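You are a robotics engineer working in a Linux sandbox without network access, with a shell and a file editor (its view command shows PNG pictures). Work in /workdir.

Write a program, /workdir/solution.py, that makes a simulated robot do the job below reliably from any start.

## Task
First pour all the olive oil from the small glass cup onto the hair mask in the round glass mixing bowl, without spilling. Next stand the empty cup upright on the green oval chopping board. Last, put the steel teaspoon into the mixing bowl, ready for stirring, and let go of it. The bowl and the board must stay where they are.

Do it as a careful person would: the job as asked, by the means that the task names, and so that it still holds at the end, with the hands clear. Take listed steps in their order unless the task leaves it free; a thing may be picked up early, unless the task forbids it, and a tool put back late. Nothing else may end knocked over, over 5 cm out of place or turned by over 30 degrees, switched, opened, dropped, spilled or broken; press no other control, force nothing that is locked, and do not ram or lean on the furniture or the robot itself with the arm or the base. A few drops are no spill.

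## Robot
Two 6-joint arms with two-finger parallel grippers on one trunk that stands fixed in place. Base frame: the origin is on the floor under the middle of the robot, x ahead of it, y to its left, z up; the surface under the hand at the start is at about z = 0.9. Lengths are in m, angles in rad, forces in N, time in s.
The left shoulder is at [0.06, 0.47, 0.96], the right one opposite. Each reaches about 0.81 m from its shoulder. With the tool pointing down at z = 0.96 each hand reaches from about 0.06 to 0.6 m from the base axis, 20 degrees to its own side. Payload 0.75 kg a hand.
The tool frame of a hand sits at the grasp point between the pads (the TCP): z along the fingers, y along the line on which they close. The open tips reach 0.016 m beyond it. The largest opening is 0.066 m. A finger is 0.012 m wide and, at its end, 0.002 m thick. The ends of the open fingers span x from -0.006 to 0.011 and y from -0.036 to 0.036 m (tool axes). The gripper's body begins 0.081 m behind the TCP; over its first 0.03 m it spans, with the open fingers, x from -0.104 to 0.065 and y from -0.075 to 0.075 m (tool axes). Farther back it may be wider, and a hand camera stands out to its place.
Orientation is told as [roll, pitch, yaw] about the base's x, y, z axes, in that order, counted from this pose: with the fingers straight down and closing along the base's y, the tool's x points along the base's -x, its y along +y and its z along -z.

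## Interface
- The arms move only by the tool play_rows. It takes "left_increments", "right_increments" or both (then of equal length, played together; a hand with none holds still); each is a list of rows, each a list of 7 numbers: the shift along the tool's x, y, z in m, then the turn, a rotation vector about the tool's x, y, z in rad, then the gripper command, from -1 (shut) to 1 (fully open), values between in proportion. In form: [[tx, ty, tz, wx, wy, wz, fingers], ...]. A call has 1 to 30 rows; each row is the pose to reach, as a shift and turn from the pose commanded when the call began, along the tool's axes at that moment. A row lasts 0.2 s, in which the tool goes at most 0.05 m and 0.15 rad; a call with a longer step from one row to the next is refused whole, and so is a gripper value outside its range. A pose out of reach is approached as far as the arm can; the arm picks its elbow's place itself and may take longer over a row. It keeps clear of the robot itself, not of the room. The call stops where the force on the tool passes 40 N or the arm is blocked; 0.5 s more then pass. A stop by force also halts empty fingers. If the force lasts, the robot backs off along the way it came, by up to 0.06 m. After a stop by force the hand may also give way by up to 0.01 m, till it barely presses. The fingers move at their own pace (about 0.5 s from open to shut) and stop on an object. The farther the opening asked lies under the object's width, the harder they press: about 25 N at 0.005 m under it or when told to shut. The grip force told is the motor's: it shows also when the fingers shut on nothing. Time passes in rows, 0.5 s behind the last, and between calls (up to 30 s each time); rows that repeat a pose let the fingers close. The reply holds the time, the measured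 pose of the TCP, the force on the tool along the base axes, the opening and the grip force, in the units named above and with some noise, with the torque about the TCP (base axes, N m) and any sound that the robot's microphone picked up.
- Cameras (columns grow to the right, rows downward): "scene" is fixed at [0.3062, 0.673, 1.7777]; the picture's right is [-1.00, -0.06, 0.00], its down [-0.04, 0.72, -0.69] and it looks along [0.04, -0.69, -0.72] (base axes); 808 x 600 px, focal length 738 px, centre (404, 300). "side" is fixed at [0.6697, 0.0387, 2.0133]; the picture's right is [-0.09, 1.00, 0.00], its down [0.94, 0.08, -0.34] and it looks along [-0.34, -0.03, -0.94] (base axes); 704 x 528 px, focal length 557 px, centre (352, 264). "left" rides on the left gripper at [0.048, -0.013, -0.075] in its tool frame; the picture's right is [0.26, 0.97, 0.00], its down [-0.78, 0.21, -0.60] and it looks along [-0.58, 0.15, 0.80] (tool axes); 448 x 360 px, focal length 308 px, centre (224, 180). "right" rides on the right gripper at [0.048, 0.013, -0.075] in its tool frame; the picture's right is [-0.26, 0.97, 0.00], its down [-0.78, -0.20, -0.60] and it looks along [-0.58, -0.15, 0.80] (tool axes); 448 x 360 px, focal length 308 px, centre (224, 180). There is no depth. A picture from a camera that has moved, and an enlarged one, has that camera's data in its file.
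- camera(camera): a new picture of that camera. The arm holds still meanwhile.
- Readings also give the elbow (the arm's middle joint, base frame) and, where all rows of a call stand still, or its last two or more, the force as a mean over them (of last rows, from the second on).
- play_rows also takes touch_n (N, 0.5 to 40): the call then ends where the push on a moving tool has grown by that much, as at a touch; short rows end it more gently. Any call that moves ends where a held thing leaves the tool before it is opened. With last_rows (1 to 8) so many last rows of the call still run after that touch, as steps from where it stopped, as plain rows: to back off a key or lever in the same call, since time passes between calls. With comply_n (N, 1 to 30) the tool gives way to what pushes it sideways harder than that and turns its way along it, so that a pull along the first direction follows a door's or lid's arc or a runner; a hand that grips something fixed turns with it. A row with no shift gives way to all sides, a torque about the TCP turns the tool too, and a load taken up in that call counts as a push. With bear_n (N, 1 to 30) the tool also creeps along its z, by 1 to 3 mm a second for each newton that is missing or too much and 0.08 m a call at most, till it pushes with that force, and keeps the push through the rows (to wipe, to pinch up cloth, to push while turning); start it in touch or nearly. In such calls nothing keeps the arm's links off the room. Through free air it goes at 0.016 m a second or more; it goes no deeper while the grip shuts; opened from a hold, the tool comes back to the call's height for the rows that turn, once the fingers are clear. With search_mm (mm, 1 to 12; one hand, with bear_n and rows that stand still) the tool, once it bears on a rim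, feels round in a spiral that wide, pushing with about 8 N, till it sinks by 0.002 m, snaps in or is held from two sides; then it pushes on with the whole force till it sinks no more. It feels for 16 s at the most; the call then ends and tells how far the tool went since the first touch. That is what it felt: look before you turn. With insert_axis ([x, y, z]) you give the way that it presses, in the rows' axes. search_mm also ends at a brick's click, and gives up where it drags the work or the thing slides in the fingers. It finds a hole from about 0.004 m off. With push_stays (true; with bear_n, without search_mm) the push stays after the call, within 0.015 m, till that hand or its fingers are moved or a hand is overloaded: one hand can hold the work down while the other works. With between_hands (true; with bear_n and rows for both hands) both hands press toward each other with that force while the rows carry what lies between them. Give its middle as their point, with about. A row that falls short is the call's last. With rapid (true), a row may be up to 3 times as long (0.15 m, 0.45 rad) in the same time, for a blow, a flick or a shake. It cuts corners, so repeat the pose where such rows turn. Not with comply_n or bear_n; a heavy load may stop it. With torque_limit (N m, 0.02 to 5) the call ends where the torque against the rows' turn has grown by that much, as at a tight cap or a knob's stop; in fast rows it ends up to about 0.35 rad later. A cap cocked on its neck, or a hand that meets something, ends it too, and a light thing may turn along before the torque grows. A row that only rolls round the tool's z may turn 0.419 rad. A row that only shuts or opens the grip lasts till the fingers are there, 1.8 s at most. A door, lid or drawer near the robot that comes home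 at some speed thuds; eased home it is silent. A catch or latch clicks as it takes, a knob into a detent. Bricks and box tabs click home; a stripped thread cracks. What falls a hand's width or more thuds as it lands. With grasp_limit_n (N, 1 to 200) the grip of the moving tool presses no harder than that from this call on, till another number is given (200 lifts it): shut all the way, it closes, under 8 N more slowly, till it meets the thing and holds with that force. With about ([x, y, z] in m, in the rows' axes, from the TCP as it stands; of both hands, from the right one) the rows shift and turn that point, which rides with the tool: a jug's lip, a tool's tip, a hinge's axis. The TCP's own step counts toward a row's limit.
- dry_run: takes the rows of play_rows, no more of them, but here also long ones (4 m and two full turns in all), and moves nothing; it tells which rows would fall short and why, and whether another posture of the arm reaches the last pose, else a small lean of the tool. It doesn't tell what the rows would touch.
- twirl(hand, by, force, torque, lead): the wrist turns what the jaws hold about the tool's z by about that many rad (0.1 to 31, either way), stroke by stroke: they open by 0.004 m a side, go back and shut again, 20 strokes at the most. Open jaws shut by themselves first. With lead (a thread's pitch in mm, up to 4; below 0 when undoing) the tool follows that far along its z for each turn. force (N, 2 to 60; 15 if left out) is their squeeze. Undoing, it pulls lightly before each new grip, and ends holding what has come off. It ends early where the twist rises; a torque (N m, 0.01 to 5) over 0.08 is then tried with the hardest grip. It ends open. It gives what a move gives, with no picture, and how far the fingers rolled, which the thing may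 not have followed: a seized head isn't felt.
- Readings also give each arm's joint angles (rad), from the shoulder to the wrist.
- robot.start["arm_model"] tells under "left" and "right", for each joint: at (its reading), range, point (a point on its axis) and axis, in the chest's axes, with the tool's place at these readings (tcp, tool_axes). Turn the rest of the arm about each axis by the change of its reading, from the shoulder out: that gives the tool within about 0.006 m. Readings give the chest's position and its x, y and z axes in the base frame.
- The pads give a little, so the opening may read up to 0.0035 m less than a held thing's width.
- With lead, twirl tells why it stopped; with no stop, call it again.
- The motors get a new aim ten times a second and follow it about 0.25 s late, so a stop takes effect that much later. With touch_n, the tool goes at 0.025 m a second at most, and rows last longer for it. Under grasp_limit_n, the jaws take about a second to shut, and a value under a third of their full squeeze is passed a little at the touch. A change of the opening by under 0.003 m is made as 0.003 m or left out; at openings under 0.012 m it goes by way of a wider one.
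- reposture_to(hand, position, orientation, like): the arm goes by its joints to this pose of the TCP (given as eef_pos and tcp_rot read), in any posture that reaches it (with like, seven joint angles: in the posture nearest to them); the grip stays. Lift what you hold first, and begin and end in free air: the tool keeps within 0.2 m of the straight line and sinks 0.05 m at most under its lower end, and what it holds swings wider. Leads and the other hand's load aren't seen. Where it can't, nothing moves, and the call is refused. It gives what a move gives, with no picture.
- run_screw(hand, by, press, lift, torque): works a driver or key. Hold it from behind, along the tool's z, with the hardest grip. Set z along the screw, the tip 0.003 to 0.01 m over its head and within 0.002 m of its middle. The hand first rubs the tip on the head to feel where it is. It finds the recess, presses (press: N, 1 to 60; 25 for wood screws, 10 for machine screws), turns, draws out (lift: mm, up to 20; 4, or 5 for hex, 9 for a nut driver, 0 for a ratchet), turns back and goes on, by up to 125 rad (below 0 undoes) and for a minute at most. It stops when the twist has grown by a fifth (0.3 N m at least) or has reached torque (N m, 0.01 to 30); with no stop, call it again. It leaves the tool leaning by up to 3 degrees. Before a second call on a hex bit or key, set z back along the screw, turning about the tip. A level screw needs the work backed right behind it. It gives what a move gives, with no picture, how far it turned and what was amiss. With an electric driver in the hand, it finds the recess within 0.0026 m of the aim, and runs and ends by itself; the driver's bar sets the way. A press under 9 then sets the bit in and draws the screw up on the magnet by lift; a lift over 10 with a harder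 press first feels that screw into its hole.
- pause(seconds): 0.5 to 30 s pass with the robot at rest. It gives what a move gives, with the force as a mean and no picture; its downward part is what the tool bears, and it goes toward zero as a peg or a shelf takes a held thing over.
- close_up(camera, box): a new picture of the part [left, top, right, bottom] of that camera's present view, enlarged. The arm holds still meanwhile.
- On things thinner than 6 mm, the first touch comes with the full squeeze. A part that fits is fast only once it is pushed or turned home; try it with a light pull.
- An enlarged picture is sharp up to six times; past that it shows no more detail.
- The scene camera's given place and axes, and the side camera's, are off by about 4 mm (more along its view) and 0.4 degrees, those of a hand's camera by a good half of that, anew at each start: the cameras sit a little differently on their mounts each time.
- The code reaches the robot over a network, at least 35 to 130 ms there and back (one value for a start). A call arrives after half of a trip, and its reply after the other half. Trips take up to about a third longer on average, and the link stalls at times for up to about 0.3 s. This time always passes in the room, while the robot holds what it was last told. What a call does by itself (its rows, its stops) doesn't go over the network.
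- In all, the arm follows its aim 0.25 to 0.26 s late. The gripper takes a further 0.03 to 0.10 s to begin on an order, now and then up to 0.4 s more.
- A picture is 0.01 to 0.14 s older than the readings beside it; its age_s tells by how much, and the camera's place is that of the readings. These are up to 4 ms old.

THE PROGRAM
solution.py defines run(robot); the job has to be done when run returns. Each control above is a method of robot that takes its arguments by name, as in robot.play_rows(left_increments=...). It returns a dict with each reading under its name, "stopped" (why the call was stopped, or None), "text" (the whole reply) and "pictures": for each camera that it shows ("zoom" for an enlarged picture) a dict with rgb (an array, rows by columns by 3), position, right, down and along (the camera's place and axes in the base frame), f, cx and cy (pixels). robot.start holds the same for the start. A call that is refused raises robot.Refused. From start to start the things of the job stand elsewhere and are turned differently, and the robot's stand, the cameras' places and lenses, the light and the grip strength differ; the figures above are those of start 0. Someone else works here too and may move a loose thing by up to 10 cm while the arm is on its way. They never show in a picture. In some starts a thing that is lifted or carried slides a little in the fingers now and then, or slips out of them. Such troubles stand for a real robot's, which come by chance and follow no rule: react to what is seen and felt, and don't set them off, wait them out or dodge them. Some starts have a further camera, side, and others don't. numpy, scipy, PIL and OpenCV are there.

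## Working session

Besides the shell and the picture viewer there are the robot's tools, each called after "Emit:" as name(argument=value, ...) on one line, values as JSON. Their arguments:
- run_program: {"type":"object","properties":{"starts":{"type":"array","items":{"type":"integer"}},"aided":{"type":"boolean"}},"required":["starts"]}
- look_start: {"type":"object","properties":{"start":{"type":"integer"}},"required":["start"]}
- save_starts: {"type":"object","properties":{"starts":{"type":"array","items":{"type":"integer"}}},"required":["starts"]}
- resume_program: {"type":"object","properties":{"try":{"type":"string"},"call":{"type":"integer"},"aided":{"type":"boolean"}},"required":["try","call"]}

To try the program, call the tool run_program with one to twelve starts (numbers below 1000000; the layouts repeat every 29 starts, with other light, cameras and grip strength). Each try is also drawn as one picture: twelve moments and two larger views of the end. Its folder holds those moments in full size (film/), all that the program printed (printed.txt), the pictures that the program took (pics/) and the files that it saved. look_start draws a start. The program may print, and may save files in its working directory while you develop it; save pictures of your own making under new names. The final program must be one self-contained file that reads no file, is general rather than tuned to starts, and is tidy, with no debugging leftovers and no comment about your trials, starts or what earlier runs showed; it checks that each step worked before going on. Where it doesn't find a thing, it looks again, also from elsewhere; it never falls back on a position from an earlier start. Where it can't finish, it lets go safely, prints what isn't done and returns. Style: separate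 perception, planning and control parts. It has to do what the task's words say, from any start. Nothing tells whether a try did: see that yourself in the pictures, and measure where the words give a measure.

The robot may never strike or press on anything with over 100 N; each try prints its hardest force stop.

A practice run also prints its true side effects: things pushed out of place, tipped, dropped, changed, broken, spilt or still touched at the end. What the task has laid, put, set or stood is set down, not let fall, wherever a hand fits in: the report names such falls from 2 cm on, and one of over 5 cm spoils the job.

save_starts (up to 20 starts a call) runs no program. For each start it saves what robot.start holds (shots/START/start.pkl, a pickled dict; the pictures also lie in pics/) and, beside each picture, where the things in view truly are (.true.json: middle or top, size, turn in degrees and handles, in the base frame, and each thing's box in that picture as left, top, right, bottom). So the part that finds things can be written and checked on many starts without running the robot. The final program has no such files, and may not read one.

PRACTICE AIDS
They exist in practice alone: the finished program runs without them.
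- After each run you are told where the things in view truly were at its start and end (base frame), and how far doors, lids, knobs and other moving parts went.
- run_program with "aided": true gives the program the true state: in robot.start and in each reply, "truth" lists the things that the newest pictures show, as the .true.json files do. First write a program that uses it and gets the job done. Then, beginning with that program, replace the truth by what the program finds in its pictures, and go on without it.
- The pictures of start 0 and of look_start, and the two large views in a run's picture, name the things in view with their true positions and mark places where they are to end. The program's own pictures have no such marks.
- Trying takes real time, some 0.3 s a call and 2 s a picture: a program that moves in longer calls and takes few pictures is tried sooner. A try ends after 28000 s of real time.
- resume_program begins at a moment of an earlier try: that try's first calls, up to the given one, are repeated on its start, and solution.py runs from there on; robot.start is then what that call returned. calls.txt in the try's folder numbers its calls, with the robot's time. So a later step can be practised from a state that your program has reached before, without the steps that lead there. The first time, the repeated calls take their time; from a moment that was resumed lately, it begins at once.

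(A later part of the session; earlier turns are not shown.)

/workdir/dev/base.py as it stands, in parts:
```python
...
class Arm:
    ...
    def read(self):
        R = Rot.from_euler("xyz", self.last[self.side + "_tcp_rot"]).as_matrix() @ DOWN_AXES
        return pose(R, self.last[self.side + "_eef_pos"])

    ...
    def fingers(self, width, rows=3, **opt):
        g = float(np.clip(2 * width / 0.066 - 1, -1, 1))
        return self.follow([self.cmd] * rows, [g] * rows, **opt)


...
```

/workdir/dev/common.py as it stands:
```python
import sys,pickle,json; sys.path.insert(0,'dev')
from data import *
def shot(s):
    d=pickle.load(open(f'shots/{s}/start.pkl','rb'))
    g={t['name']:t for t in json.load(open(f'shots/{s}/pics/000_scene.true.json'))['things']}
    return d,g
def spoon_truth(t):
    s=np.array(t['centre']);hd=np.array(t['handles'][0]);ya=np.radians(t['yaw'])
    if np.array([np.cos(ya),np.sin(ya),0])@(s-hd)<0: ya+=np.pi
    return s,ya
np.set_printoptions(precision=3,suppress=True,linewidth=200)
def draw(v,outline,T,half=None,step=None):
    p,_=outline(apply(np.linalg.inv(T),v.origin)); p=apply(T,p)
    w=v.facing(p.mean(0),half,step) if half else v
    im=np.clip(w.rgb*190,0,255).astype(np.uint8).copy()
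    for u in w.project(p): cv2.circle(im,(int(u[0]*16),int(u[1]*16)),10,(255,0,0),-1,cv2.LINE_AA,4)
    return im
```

```bash
mkdir -p /workdir/src && cd /workdir/src && cat > a_geometry.py <<'E'
"""Pour the oil from the cup into the bowl, stand the cup on the board, put the teaspoon into the bowl.

The fixed cameras tell roughly where things are. The arms' readings are too inexact to act on that,
so each hand then finds its target with its own camera and looks again from close by.
The left hand takes the cup by its rim; the right hand takes the spoon by its handle.
"""
from collections import namedtuple
from itertools import product

import cv2
import numpy as np
from scipy.spatial.transform import Rotation

# ======================================================================================
# Geometry. A pose is a 4 x 4 matrix; a thing's origin is the middle of its foot.
# ======================================================================================

UP = np.array([0.0, 0.0, 1.0])
DOWN_AXES = np.diag([-1.0, 1.0, -1.0])

TABLE_Z = 0.9
CUP_HEIGHT, CUP_RIM, CUP_FOOT, CUP_FLARE = 0.051, 0.0381, 0.026, 0.2
BOWL_HEIGHT, BOWL_RIM, BOWL_FLOOR = 0.071, 0.0818, 0.005
MASK_LEVEL, MASK_RADIUS = 0.035, 0.0655
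BOARD_HEIGHT, BOARD_AXES = 0.005, (0.1715, 0.124)
# The spoon's edge as it lies on the counter, from the handle's end to the tip.
SPOON_X = [-0.070, -0.067, -0.058, -0.040, -0.020, 0.0, 0.018, 0.024, 0.028, 0.035, 0.045, 0.055, 0.064, 0.070]
SPOON_Y = [0.0015, 0.004, 0.0045, 0.004, 0.0033, 0.0026, 0.0021, 0.003, 0.009, 0.0132, 0.0145, 0.013, 0.009, 0.002]
SPOON_Z = [0.0025, 0.002, 0.0012, 0.003, 0.0068, 0.0105, 0.013, 0.012, 0.011, 0.0105, 0.0105, 0.0105, 0.0105, 0.0105]


def unit(v):
    return np.asarray(v, float) / np.linalg.norm(v)


def heading(angle):
    return np.array([np.cos(angle), np.sin(angle), 0.0])


def bearing(v):
    return np.arctan2(v[1], v[0])


def turn(vector):
    return Rotation.from_rotvec(vector).as_matrix()


def turn_vector(R):
    return Rotation.from_matrix(R).as_rotvec()


def pose(R, position):
    T = np.eye(4)
    T[:3, :3], T[:3, 3] = R, position
    return T


def pinned(R, point, place):
    """The pose with the axes R that puts its own point at the place."""
    return pose(R, place - R @ point)


def shifted(T, shift):
    return pose(T[:3, :3], T[:3, 3] + shift)


def inverse(T):
    return np.linalg.inv(T)


def apply(T, points):
    return np.asarray(points) @ T[:3, :3].T + T[:3, 3]


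def blend(A, B, s):
    R = turn(s * turn_vector(B[:3, :3] @ A[:3, :3].T)) @ A[:3, :3]
    return pose(R, A[:3, 3] + s * (B[:3, 3] - A[:3, 3]))


def distance(A, B):
    return np.linalg.norm(A[:3, 3] - B[:3, 3])


def angle(A, B):
    return np.linalg.norm(turn_vector(A[:3, :3].T @ B[:3, :3]))


def circle(radius, z, n):
    a = np.arange(n) * 2 * np.pi / n
    return np.column_stack([radius * np.cos(a), radius * np.sin(a), np.full(n, z)])


E
cat > c_planning.py <<'E'
# ======================================================================================
# Planning: poses and paths that the arm reaches and that keep clear of things.
# A hold is the pose of the held thing in the tool frame.
# ======================================================================================

class Trouble(Exception):
    """A step did not go as planned."""


class Kinematics:
    """Closed form model of an arm. Its joints: waist, upper arm and forearm elevation, roll, bend, twist."""

    def __init__(self, model, chest):
        points = np.array(model["point"]) + chest
        self.shoulder = points[1]
        self.upper = np.linalg.norm(points[3] - points[1])
        self.fore = np.linalg.norm(points[5] - points[3])
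        self.hand = np.linalg.norm(np.array(model["tcp"]) + chest - points[5])

    def wrist(self, poses):
        return poses[..., :3, 3] - self.hand * poses[..., :3, 2] - self.shoulder

    def joints(self, poses):
        x, y, z = np.moveaxis(self.wrist(poses), -1, 0)
        out, span = np.hypot(x, y), np.sqrt(x * x + y * y + z * z)
        cosine = (self.upper ** 2 + span ** 2 - self.fore ** 2) / (2 * self.upper * span)
        upper = np.arctan2(z, out) + np.arccos(np.clip(cosine, -1, 1))
        fore = np.arctan2(z - self.upper * np.sin(upper), out - self.upper * np.cos(upper))
        waist = np.arctan2(y, x)
        forearm = Rotation.from_euler("ZY", np.column_stack([waist.ravel(), -fore.ravel()])).as_matrix()
        R = np.swapaxes(forearm.reshape(*waist.shape, 3, 3), -1, -2) @ poses[..., :3, :3]
        roll, twist = np.arctan2(R[..., 1, 2], -R[..., 2, 2]), np.arctan2(R[..., 0, 1], -R[..., 0, 0])
        return np.stack([waist, upper, fore, roll, np.arccos(np.clip(R[..., 0, 2], -1, 1)), twist], -1)

    def tool(self, joints):
        waist, upper, fore, roll, bend, twist = joints
        forearm = Rotation.from_euler("ZY", [waist, -fore]).as_matrix()
        R = forearm @ Rotation.from_euler("XYZ", [roll, bend + np.pi / 2, twist]).as_matrix()
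        elbow = self.shoulder + self.upper * (np.cos(upper) * heading(waist) + np.sin(upper) * UP)
        return pose(R, elbow + self.fore * forearm[:, 0] + self.hand * R[:, 2])

    def room(self, paths):
        """How far each pose of the paths is from the arm's limits: 1 and more is easy, under 0 is beyond them."""
        q = self.joints(paths)
        slack = self.upper + self.fore - np.linalg.norm(self.wrist(paths), axis=-1)
        jump = np.abs(np.diff(q, axis=-2, prepend=q[..., :1, :])).max(-1)
        return np.min([(slack - 0.004) / 0.035, (q[..., 1] - 0.17) / 0.1, (3.03 - np.abs(q[..., 3])) / 0.3,
                       (q[..., 4] - 0.15) / 0.35, (2.18 - q[..., 4]) / 0.15, (3.03 - np.abs(q[..., 5])) / 0.1,
                       (2.0 - jump) / 0.5], axis=0)


def block(xs, ys, zs):
    return np.array(list(product(xs, ys, zs)), float)


HAND = np.vstack([block([0], [-0.02, 0.02], [0.016]),
                  block([-0.012, 0.012], [-0.034, 0.034], [-0.02]),
                  block([-0.02, 0.02], [-0.046, 0.046], [-0.05]),
                  block([-0.04, 0, 0.035], np.linspace(-0.075, 0.075, 7), [-0.081, -0.13]),
                  block([-0.104, -0.07], [-0.025, 0.025], [-0.081, -0.13]),
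                  block([0.035, 0.065], [-0.035, 0, 0.035], [-0.066, -0.09, -0.115]),
                  circle(0.04, -0.17, 8), circle(0.04, -0.23, 8)])
BODIES = {"cup": np.vstack([circle(CUP_FOOT, 0, 12), circle(CUP_RIM, CUP_HEIGHT, 12)]),
          "spoon": np.column_stack([SPOON_X, np.zeros(len(SPOON_X)), SPOON_Z])}
# Things to keep clear of, as upright tubes: inner radius, outer radius, height.
TUBES = {"bowl": [(0.072, 0.085, BOWL_HEIGHT), (-1, 0.085, MASK_LEVEL)],
         "cup": [(-1, 0.04, CUP_HEIGHT + BOARD_HEIGHT)],
         "jug": [(-1, 0.11, 0.225)]}

Hold = namedtuple("Hold", "name pose")

RIM_PINCH_DEPTH, RIM_PINCH_RADIUS = 0.007, 0.036
CUP_LIP = np.array([0, -CUP_RIM, CUP_HEIGHT])
POUR_TILTS = np.radians(np.arange(20, 116, 5))
POUR_GAP = 0.025
SPOON_GRIP = np.array([-0.022, 0, 0.016])
SPOON_TIP = np.array([0.062, 0, 0.004])
SPOON_SLOPE = np.radians(46)


def hand_axes(azimuth, pitch):
    """Fingers pointing down, then pitched towards the azimuth; they close across it."""
    return turn(azimuth * UP) @ turn([0, -pitch, 0]) @ DOWN_AXES


def rim_pinch(pitch):
    """The tool's pose, in the cup's frame, when it pinches the wall on the cup's +y side."""
    return pose(turn([-CUP_FLARE, 0, 0]) @ hand_axes(0, pitch), [0, RIM_PINCH_RADIUS, CUP_HEIGHT - RIM_PINCH_DEPTH])


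class Planner:
    """Chooses the motions of one arm among the things whose places are known."""

    def __init__(self, kinematics, places):
        self.kin, self.places = kinematics, places

    def azimuth(self, place):
        return bearing(place[:3, 3] - self.kin.shoulder)

    def clearance(self, paths, points, ignore):
        world = points @ np.swapaxes(paths[..., :3, :3], -1, -2) + paths[..., None, :3, 3]
        gaps = [] if "counter" in ignore else [world[..., 2] - TABLE_Z]
        for name, tubes in TUBES.items():
            if name in self.places and name not in ignore:
                r = np.linalg.norm(world[..., :2] - self.places[name][:2, 3], axis=-1)
                for inner, outer, height in tubes:
                    aside, above = np.maximum(r - outer, inner - r), world[..., 2] - TABLE_Z - height
                    outside = np.hypot(np.maximum(aside, 0), np.maximum(above, 0))
                    gaps.append(outside + np.minimum(np.maximum(aside, above), 0))
        return np.min(gaps, axis=0).min(-1) if gaps else np.ones(paths.shape[:-2])

    def cheapest(self, what, options, margin=0.04, hold=None, ignore=()):
        """Of options (cost, path, result), the result whose path is cheap, easy for the arm and clear of things."""
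        costs, paths, results = zip(*options)
        paths, points = np.array(paths), HAND
        if hold:
            points, ignore = np.vstack([HAND, apply(hold.pose, BODIES[hold.name])]), (*ignore, hold.name)
        room = np.array([self.kin.room(paths), self.clearance(paths, points, ignore) / margin]).min(-1)
        costs = costs + 4 * (np.maximum(1 - room, 0) ** 2).sum(0) + np.where(room.min(0) < 0, np.inf, 0)
        if np.isinf(costs.min()):
            raise Trouble(f"no free way to {what}")
        return results[costs.argmin()]

    def transit(self, start, goal, hold=None):
        """A path by the joints, arched upwards as far as needed."""
        a, b = self.kin.joints(np.array([start, goal]))
        options = []
        for arch in (0, 0.1, 0.2, 0.35, 0.5):
            lift = np.array([0, arch, arch, 0, 0, 0])
            path = [self.kin.tool(a + s * (b - a) + np.sin(np.pi * s) * lift) for s in np.linspace(0, 1, 25)[1:-1]]
            options.append((arch, path[2:-2], path + [goal]))
        return self.cheapest("move the hand", options, 0.05, hold)

    def look(self, place, height, reach, hold=None):
        """A tool pose whose camera has the point at this height over the place clear of the fingers."""
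        options = []
        for yaw, pitch, far in product((0, -0.4, 0.4), (0.1, 0.3, 0.45, 0.6, 0.8), (1, 0.85)):
            sight = np.array([0.048, 0, -0.075]) + far * reach * np.array([-0.39, 0, 0.92])
            T = pinned(hand_axes(self.azimuth(place) + yaw, pitch), sight, place[:3, 3] + height * UP)
            options.append((abs(yaw) + abs(pitch - 0.3) + 3 * (1 - far), [T], T))
        return self.cheapest("look from above", options, 0.06, hold)

    def cup_pinch(self, cup, bowl):
        """The pinch, in the cup's frame, and the direction to come from, such that the bowl stays in reach."""
        options = []
        for yaw, pitch in product(np.linspace(-0.9, 0.9, 13), np.radians([30, 37, 45])):
            azimuth, pinch = self.azimuth(cup) + yaw, rim_pinch(pitch)
            grasp = pose(turn(azimuth * UP), cup[:3, 3]) @ pinch
            pouring = pour_pose(bowl, Hold("cup", inverse(pinch)), self.azimuth(bowl) - 0.4, POUR_TILTS[0], 0.02)
            path = [grasp, shifted(grasp, 0.06 * UP), shifted(grasp, -0.1 * grasp[:3, 2])]
            strain = max(0, 0.7 - self.kin.room(np.array([pouring]))[0])
            options.append((0.5 * abs(yaw) + pitch + 2 * strain, path, (pinch, azimuth)))
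        return self.cheapest("reach the cup", options, 0.025, ignore=("cup", "counter"))

    def pour(self, bowl, hold):
        """The tool's poses from the first to the last tilt of the cup over the bowl."""
        options = []
        for yaw, short in product(np.linspace(-1.2, 0.6, 13), (0, 0.01, 0.02, 0.03)):
            path = [pour_pose(bowl, hold, self.azimuth(bowl) + yaw, tilt, short) for tilt in POUR_TILTS]
            options.append((0.3 * abs(yaw + 0.3) + 1000 * short ** 2, path, path))
        return self.cheapest("pour", options, 0.03, hold, ignore=("bowl",))

    def carry(self, start, goal, hold):
        """A path on which the held thing goes over everything in between and is not tilted on the way."""
        options = []
        for rise, draw in product((0, 0.03, 0.06, 0.09, 0.12), (0, 0.04, 0.08)):
            top = max(start[2, 3], goal[2, 3])
            path = []
            for s in np.linspace(0, 1, 25)[1:]:
                T, arch = blend(start, goal, s), np.sin(np.pi * s) ** 0.5 if s < 1 else 0
                inward = -heading(self.azimuth(T))
                path.append(shifted(T, arch * (min(rise, top + 0.03 - T[2, 3]) * UP + draw * inward)))
            options.append((2 * rise + 4 * draw, path[2:-2], path))
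        return self.cheapest(f"carry the {hold.name}", options, 0.03, hold, ignore=("counter",))

    def set_down(self, spot, hold):
        """The tool's pose with the held cup upright on the spot."""
        options = []
        for yaw in np.linspace(-1.2, 1.2, 17):
            T = pose(turn((self.azimuth(spot) + yaw) * UP), spot[:3, 3]) @ inverse(hold.pose)
            path = [shifted(T, -0.02 * UP), shifted(T, 0.09 * UP), shifted(T, -0.07 * T[:3, 2])]
            options.append((0.3 * abs(yaw + 0.4), path, T))
        return self.cheapest("set the cup down", options, 0.03, hold, ignore=("counter",))

    def spoon_pinch(self, spoon):
        """The tool's pose, in the spoon's frame, when it pinches the handle with its camera on the head's side."""
        options = []
        for yaw, pitch in product(np.linspace(-0.24, 0.24, 7), (-0.3, -0.15, 0, 0.15, 0.3)):
            pinch = pinned(hand_axes(np.pi + yaw, pitch), [0, 0, SPOON_GRIP[2]], SPOON_GRIP * [1, 1, 0])
            grasp = spoon @ pinch
            options.append((2 * abs(yaw) + 3 * abs(pitch), [grasp, shifted(grasp, 0.1 * UP)], pinch))
        return self.cheapest("reach the spoon", options, 0.025, ignore=("counter",))

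    def spoon_azimuth(self, bowl, hold):
        """The direction in which the spoon's handle is to lean on the bowl's rim."""
        options = []
        for yaw in np.linspace(-1.2, 1.2, 17):
            T = spoon_rest(bowl, self.azimuth(bowl) + yaw) @ inverse(hold.pose)
            path = [T, shifted(T, 0.08 * UP), shifted(T, -0.06 * T[:3, 2])]
            options.append((0.3 * abs(yaw), path, self.azimuth(bowl) + yaw))
        return self.cheapest("put the spoon in", options, 0.03, hold, ignore=("counter", "bowl"))


def pour_pose(bowl, hold, azimuth, tilt, short):
    """The tool's pose with the cup tilted sideways, its lip over the bowl's middle or this much short of it."""
    R = turn(azimuth * UP) @ turn([tilt, 0, 0])
    lip = apply(bowl, BOWL_HEIGHT * UP) + turn(azimuth * UP) @ [-short, -0.008, 0]
    T = pinned(R, CUP_LIP, lip) @ inverse(hold.pose)
    lowest = apply(T, np.vstack([HAND, apply(hold.pose, BODIES["cup"])]))[:, 2].min()
    return shifted(T, (lip[2] + POUR_GAP - lowest) * UP)


def spoon_rest(bowl, azimuth):
    """The spoon's pose with its tip on the bowl's floor and its handle just over the rim."""
    R = turn((azimuth + np.pi) * UP) @ turn([0, SPOON_SLOPE, 0])
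    return bowl @ pinned(R, SPOON_TIP, 0.008 * heading(azimuth) + (BOWL_FLOOR + 0.004) * UP)


E
cd /workdir; cat > dev/t_plan.py <<'E'
for f in 'a_geometry c_planning'.split(): exec(open(f'src/{f}.py').read())
exec(open('dev/common.py').read())
import time
for s in range(29):
    d,g=shot(s)
    P=lambda n,yaw=0:pose(turn(yaw*UP),[*g[n]['centre'][:2],.9])
    sp,ya=spoon_truth(g['teaspoon'])
    places=dict(cup=P('small glass cup'),bowl=P('glass mixing bowl'),board=P('oval chopping board'),spoon=P('teaspoon',ya)); places['jug']=shifted(places['board'],[.213,-.455,0])
    K={a:Kinematics(d['arm_model'][a],np.array(d['chest position'])) for a in('left','right')}
    L,R=Planner(K['left'],places),Planner(K['right'],places)
    home=pose(DOWN_AXES,[.3,.47,1.158]); assert np.allclose(K['left'].tool(K['left'].joints(home[None])[0]),home,atol=1e-6)
    t=time.time(); out=f'{s}'
    try:
        lb=L.look(places['bowl'],.06,.28); L.transit(home,lb)
        pinch,az=L.cup_pinch(places['cup'],places['bowl']); G=pose(turn(az*UP),places['cup'][:3,3])@pinch; hold=Hold('cup',inverse(pinch))
        out+=f" pitch {np.degrees(np.arcsin(pinch[0,2])):.0f} yaw {az-L.azimuth(places['cup']):.2f} room {L.kin.room(G[None])[0]:.2f}"
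        path=L.pour(places['bowl'],hold); r=L.kin.room(np.array(path)); C=path[0]@hold.pose
        out+=f" | pour room {r.min():.2f}@{r.argmin()} yaw {bearing(C[:3,0])-L.azimuth(places['bowl']):.2f} lip {(apply(C,CUP_LIP)-places['bowl'][:3,3])}"
        c=L.carry(shifted(G,.05*UP),path[0],hold); out+=f" carry {L.kin.room(np.array(c)).min():.2f} {L.clearance(np.array(c),apply(hold.pose,BODIES['cup']),('cup','counter')).min():.3f}"
        T=L.set_down(places['board'],hold); c=L.carry(path[0],shifted(T,.04*UP),hold); out+=f" | place {L.kin.room(T[None])[0]:.2f} {L.kin.room(np.array(c)).min():.2f}"
        sp=R.spoon_pinch(places['spoon']); G=places['spoon']@sp; hs=Hold('spoon',inverse(sp)); out+=f" | spoon {turn_vector(sp[:3,:3]@hand_axes(np.pi,0).T).round(2)} {R.kin.room(np.array([[G],[shifted(G,.1*UP)]])).ravel().round(1)}"
        lb=R.look(places['bowl'],.06,.28,hs); R.transit(shifted(G,.1*UP),lb,hs)
        a=R.spoon_azimuth(places['bowl'],hs); T=spoon_rest(places['bowl'],a)@inverse(hs.pose); out+=f" az {a-R.azimuth(places['bowl']):.2f} {R.kin.room(T[None])[0]:.2f} clr {R.clearance(T[None],HAND,())[0]:.3f}"
    except Trouble as e: out+=' !!'+str(e)
    print(out,'%.1fs'%(time.time()-t))
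S=spoon_rest(pose(np.eye(3),[0,0,0]),0); print(apply(S,BODIES['spoon']), (S@sp)[:3,3])
E
python3 dev/t_plan.py
```

```text
0 pitch 45 yaw -0.15 room 1.03 | pour room 1.02@0 yaw 0.00 lip [-0.012  0.004  0.14 ] carry 1.02 0.027 | place 1.80 1.15 | spoon [0. 0. 0.] [2.5 2.5] az -0.30 1.06 clr -0.000 0.1s
1 pitch 45 yaw -0.15 room 1.23 | pour room 1.04@0 yaw 0.00 lip [-0.012  0.003  0.14 ] carry 0.99 0.037 | place 1.79 1.20 | spoon [0. 0. 0.] [2.7 3.6] az 0.00 1.12 clr -0.000 0.1s
2 pitch 37 yaw -0.00 room 1.14 | pour room 0.98@0 yaw -0.30 lip [-0.008 -0.002  0.14 ] carry 0.98 0.031 | place 1.98 1.15 | spoon [0. 0. 0.] [2.8 3.7] az 0.00 0.97 clr -0.000 0.1s
3 pitch 45 yaw -0.15 room 1.09 | pour room 1.04@0 yaw -0.00 lip [-0.012  0.003  0.14 ] carry 1.03 0.036 | place 1.79 1.19 | spoon [0. 0. 0.] [2.3 1.2] az 0.00 1.12 clr -0.000 0.1s
4 pitch 37 yaw -0.00 room 1.09 | pour room 1.01@0 yaw -0.00 lip [-0.006 -0.005  0.14 ] carry 1.01 0.029 | place 1.98 1.16 | spoon [0. 0. 0.] [1.1 1.1] az 0.00 1.19 clr -0.000 0.1s
5 pitch 45 yaw -0.15 room 1.02 | pour room 0.77@0 yaw 0.00 lip [-0.018  0.012  0.14 ] carry 0.77 0.032 | place 1.79 0.95 | spoon [0. 0. 0.] [2.9 3.3] az 0.15 0.90 clr -0.000 0.1s
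6 pitch 37 yaw -0.00 room 1.12 | pour room 1.02@0 yaw 0.00 lip [-0.006 -0.005  0.14 ] carry 1.01 0.024 | place 1.98 1.16 | spoon [0. 0. 0.] [3.1 2.2] az 0.00 1.19 clr -0.000 0.1s
7 pitch 37 yaw -0.00 room 1.06 | pour room 1.02@0 yaw 0.00 lip [-0.006 -0.005  0.14 ] carry 1.02 0.032 | place 1.98 1.16 | spoon [0. 0. 0.] [3.1 2.4] az 0.00 1.19 clr -0.000 0.1s
8 pitch 45 yaw -0.15 room 1.18 | pour room 0.73@0 yaw -0.00 lip [-0.026  0.017  0.14 ] carry 0.73 0.031 | place 1.82 0.85 | spoon [0. 0. 0.] [3.  2.9] az 0.00 1.21 clr -0.000 0.1s
9 pitch 45 yaw -0.15 room 1.09 | pour room 0.90@0 yaw 0.00 lip [-0.006 -0.005  0.14 ] carry 0.89 0.032 | place 1.82 1.02 | spoon [0.   0.15 0.  ] [2.6 1.5] az -0.45 1.25 clr -0.000 0.1s
10 pitch 45 yaw -0.00 room 0.96 | pour room 0.52@0 yaw -0.00 lip [-0.024  0.02   0.14 ] carry 0.52 0.031 | place 1.80 0.67 | spoon [0. 0. 0.] [3.  2.7] az 0.00 0.89 clr -0.000 0.1s
11 pitch 37 yaw -0.00 room 1.02 | pour room 0.94@0 yaw -0.30 lip [-0.008 -0.003  0.14 ] carry 0.94 0.039 | place 1.98 1.09 | spoon [0. 0. 0.] [2.7 3.6] az 0.00 1.10 clr -0.000 0.1s
12 pitch 37 yaw -0.00 room 1.69 | pour room 0.92@0 yaw -0.30 lip [-0.008 -0.002  0.14 ] carry 0.84 0.033 | place 2.08 1.00 | spoon [0. 0. 0.] [3.1 2. ] az 0.00 0.95 clr -0.000 0.1s
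13 pitch 37 yaw -0.00 room 1.20 | pour room 0.98@0 yaw -0.30 lip [-0.007 -0.003  0.14 ] carry 0.96 0.029 | place 1.98 1.11 | spoon [0. 0. 0.] [2.8 3.7] az 0.00 1.11 clr -0.000 0.1s
14 pitch 37 yaw -0.00 room 1.10 | pour room 0.98@0 yaw -0.00 lip [-0.006 -0.005  0.14 ] carry 0.98 0.029 | place 2.05 1.10 | spoon [-0.   -0.15  0.  ] [2.6 2.9] az 0.00 1.36 clr -0.000 0.1s
15 pitch 45 yaw -0.00 room 0.97 | pour room 0.52@0 yaw 0.00 lip [-0.024  0.02   0.14 ] carry 0.52 0.031 | place 1.80 0.66 | spoon [0. 0. 0.] [2.7 3.6] az 0.00 0.89 clr -0.000 0.1s
16 pitch 37 yaw -0.00 room 0.98 | pour room 1.02@0 yaw 0.00 lip [-0.006 -0.005  0.14 ] carry 1.02 0.039 | place 1.98 1.16 | spoon [-0.01  0.15  0.16] [2.8 1.7] az 0.30 1.10 clr -0.002 0.1s
17 pitch 30 yaw -0.00 room 1.68 | pour room 0.99@0 yaw -0.15 lip [-0.007 -0.004  0.14 ] carry 0.97 0.033 | place 2.22 1.12 | spoon [0. 0. 0.] [2.8 3.7] az 0.00 1.00 clr -0.000 0.1s
18 pitch 45 yaw -0.15 room 1.05 | pour room 0.99@0 yaw 0.00 lip [-0.012  0.005  0.14 ] carry 0.99 0.033 | place 1.80 1.15 | spoon [0. 0. 0.] [2.8 3.7] az -0.45 1.14 clr -0.000 0.1s
19 pitch 37 yaw -0.00 room 0.99 | pour room 1.10@0 yaw 0.00 lip [-0.007 -0.004  0.14 ] carry 1.10 0.033 | place 1.98 1.30 | spoon [0. 0. 0.] [2.8 3.7] az -0.30 0.97 clr -0.000 0.1s
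20 pitch 37 yaw -0.00 room 0.98 | pour room 1.01@0 yaw 0.00 lip [-0.006 -0.005  0.14 ] carry 1.01 0.039 | place 1.98 1.15 | spoon [0. 0. 0.] [2.8 3.7] az 0.00 1.20 clr -0.000 0.1s
21 pitch 30 yaw -0.00 room 1.48 | pour room 1.17@0 yaw -0.30 lip [-0.008 -0.003  0.14 ] carry 1.17 0.036 | place 2.22 1.28 | spoon [0. 0. 0.] [3.  2.8] az 0.00 1.13 clr -0.000 0.1s
22 pitch 37 yaw -0.00 room 1.07 | pour room 0.95@0 yaw -0.15 lip [-0.007 -0.004  0.14 ] carry 0.95 0.030 | place 1.98 1.10 | spoon [0. 0. 0.] [2.8 1.6] az 0.00 1.31 clr -0.000 0.1s
23 pitch 30 yaw -0.00 room 2.02 | pour room 1.85@0 yaw -0.30 lip [-0.008 -0.002  0.14 ] carry 1.45 0.029 | place 2.26 1.90 | spoon [0. 0. 0.] [2.9 3.3] az 0.00 0.90 clr -0.000 0.1s
24 pitch 37 yaw -0.00 room 0.97 | pour room 1.00@0 yaw -0.30 lip [-0.008 -0.003  0.14 ] carry 1.00 0.028 | place 1.97 1.20 | spoon [0. 0. 0.] [3.  2.9] az 0.00 1.01 clr -0.000 0.1s
25 pitch 45 yaw -0.15 room 1.16 | pour room 0.98@0 yaw 0.00 lip [-0.012  0.003  0.14 ] carry 0.97 0.032 | place 1.82 1.11 | spoon [ 0.01  0.3  -0.08] [1.9 0.9] az -0.45 1.11 clr -0.003 0.1s
26 pitch 45 yaw -0.15 room 1.15 | pour room 1.05@0 yaw 0.00 lip [-0.012  0.003  0.14 ] carry 1.03 0.027 | place 1.79 1.20 | spoon [0. 0. 0.] [2.8 3.7] az 0.00 1.12 clr -0.000 0.1s
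27 pitch 45 yaw -0.15 room 1.21 | pour room 0.91@0 yaw 0.00 lip [-0.017  0.014  0.14 ] carry 0.91 0.035 | place 1.79 1.11 | spoon [0. 0. 0.] [2.8 3.7] az -0.45 1.20 clr -0.000 0.1s
28 pitch 37 yaw -0.00 room 1.26 | pour room 1.01@0 yaw -0.00 lip [-0.006 -0.005  0.14 ] carry 0.99 0.028 | place 1.98 1.15 | spoon [0. 0. 0.] [3.  2.7] az 0.00 1.20 clr -0.000 0.1s
[[ 0.101 -0.     0.103]
 [ 0.099 -0.     0.1  ]
 [ 0.093 -0.     0.093]
 [ 0.08  -0.     0.082]
 [ 0.063 -0.     0.07 ]
 [ 0.046 -0.     0.058]
 [ 0.032 -0.     0.047]
 [ 0.029 -0.     0.042]
 [ 0.027 -0.     0.038]
 [ 0.022 -0.     0.033]
 [ 0.015 -0.     0.026]
 [ 0.008 -0.     0.019]
 [ 0.002  0.     0.012]
 [-0.002  0.     0.008]] [ 0.058 -0.     0.078]
```

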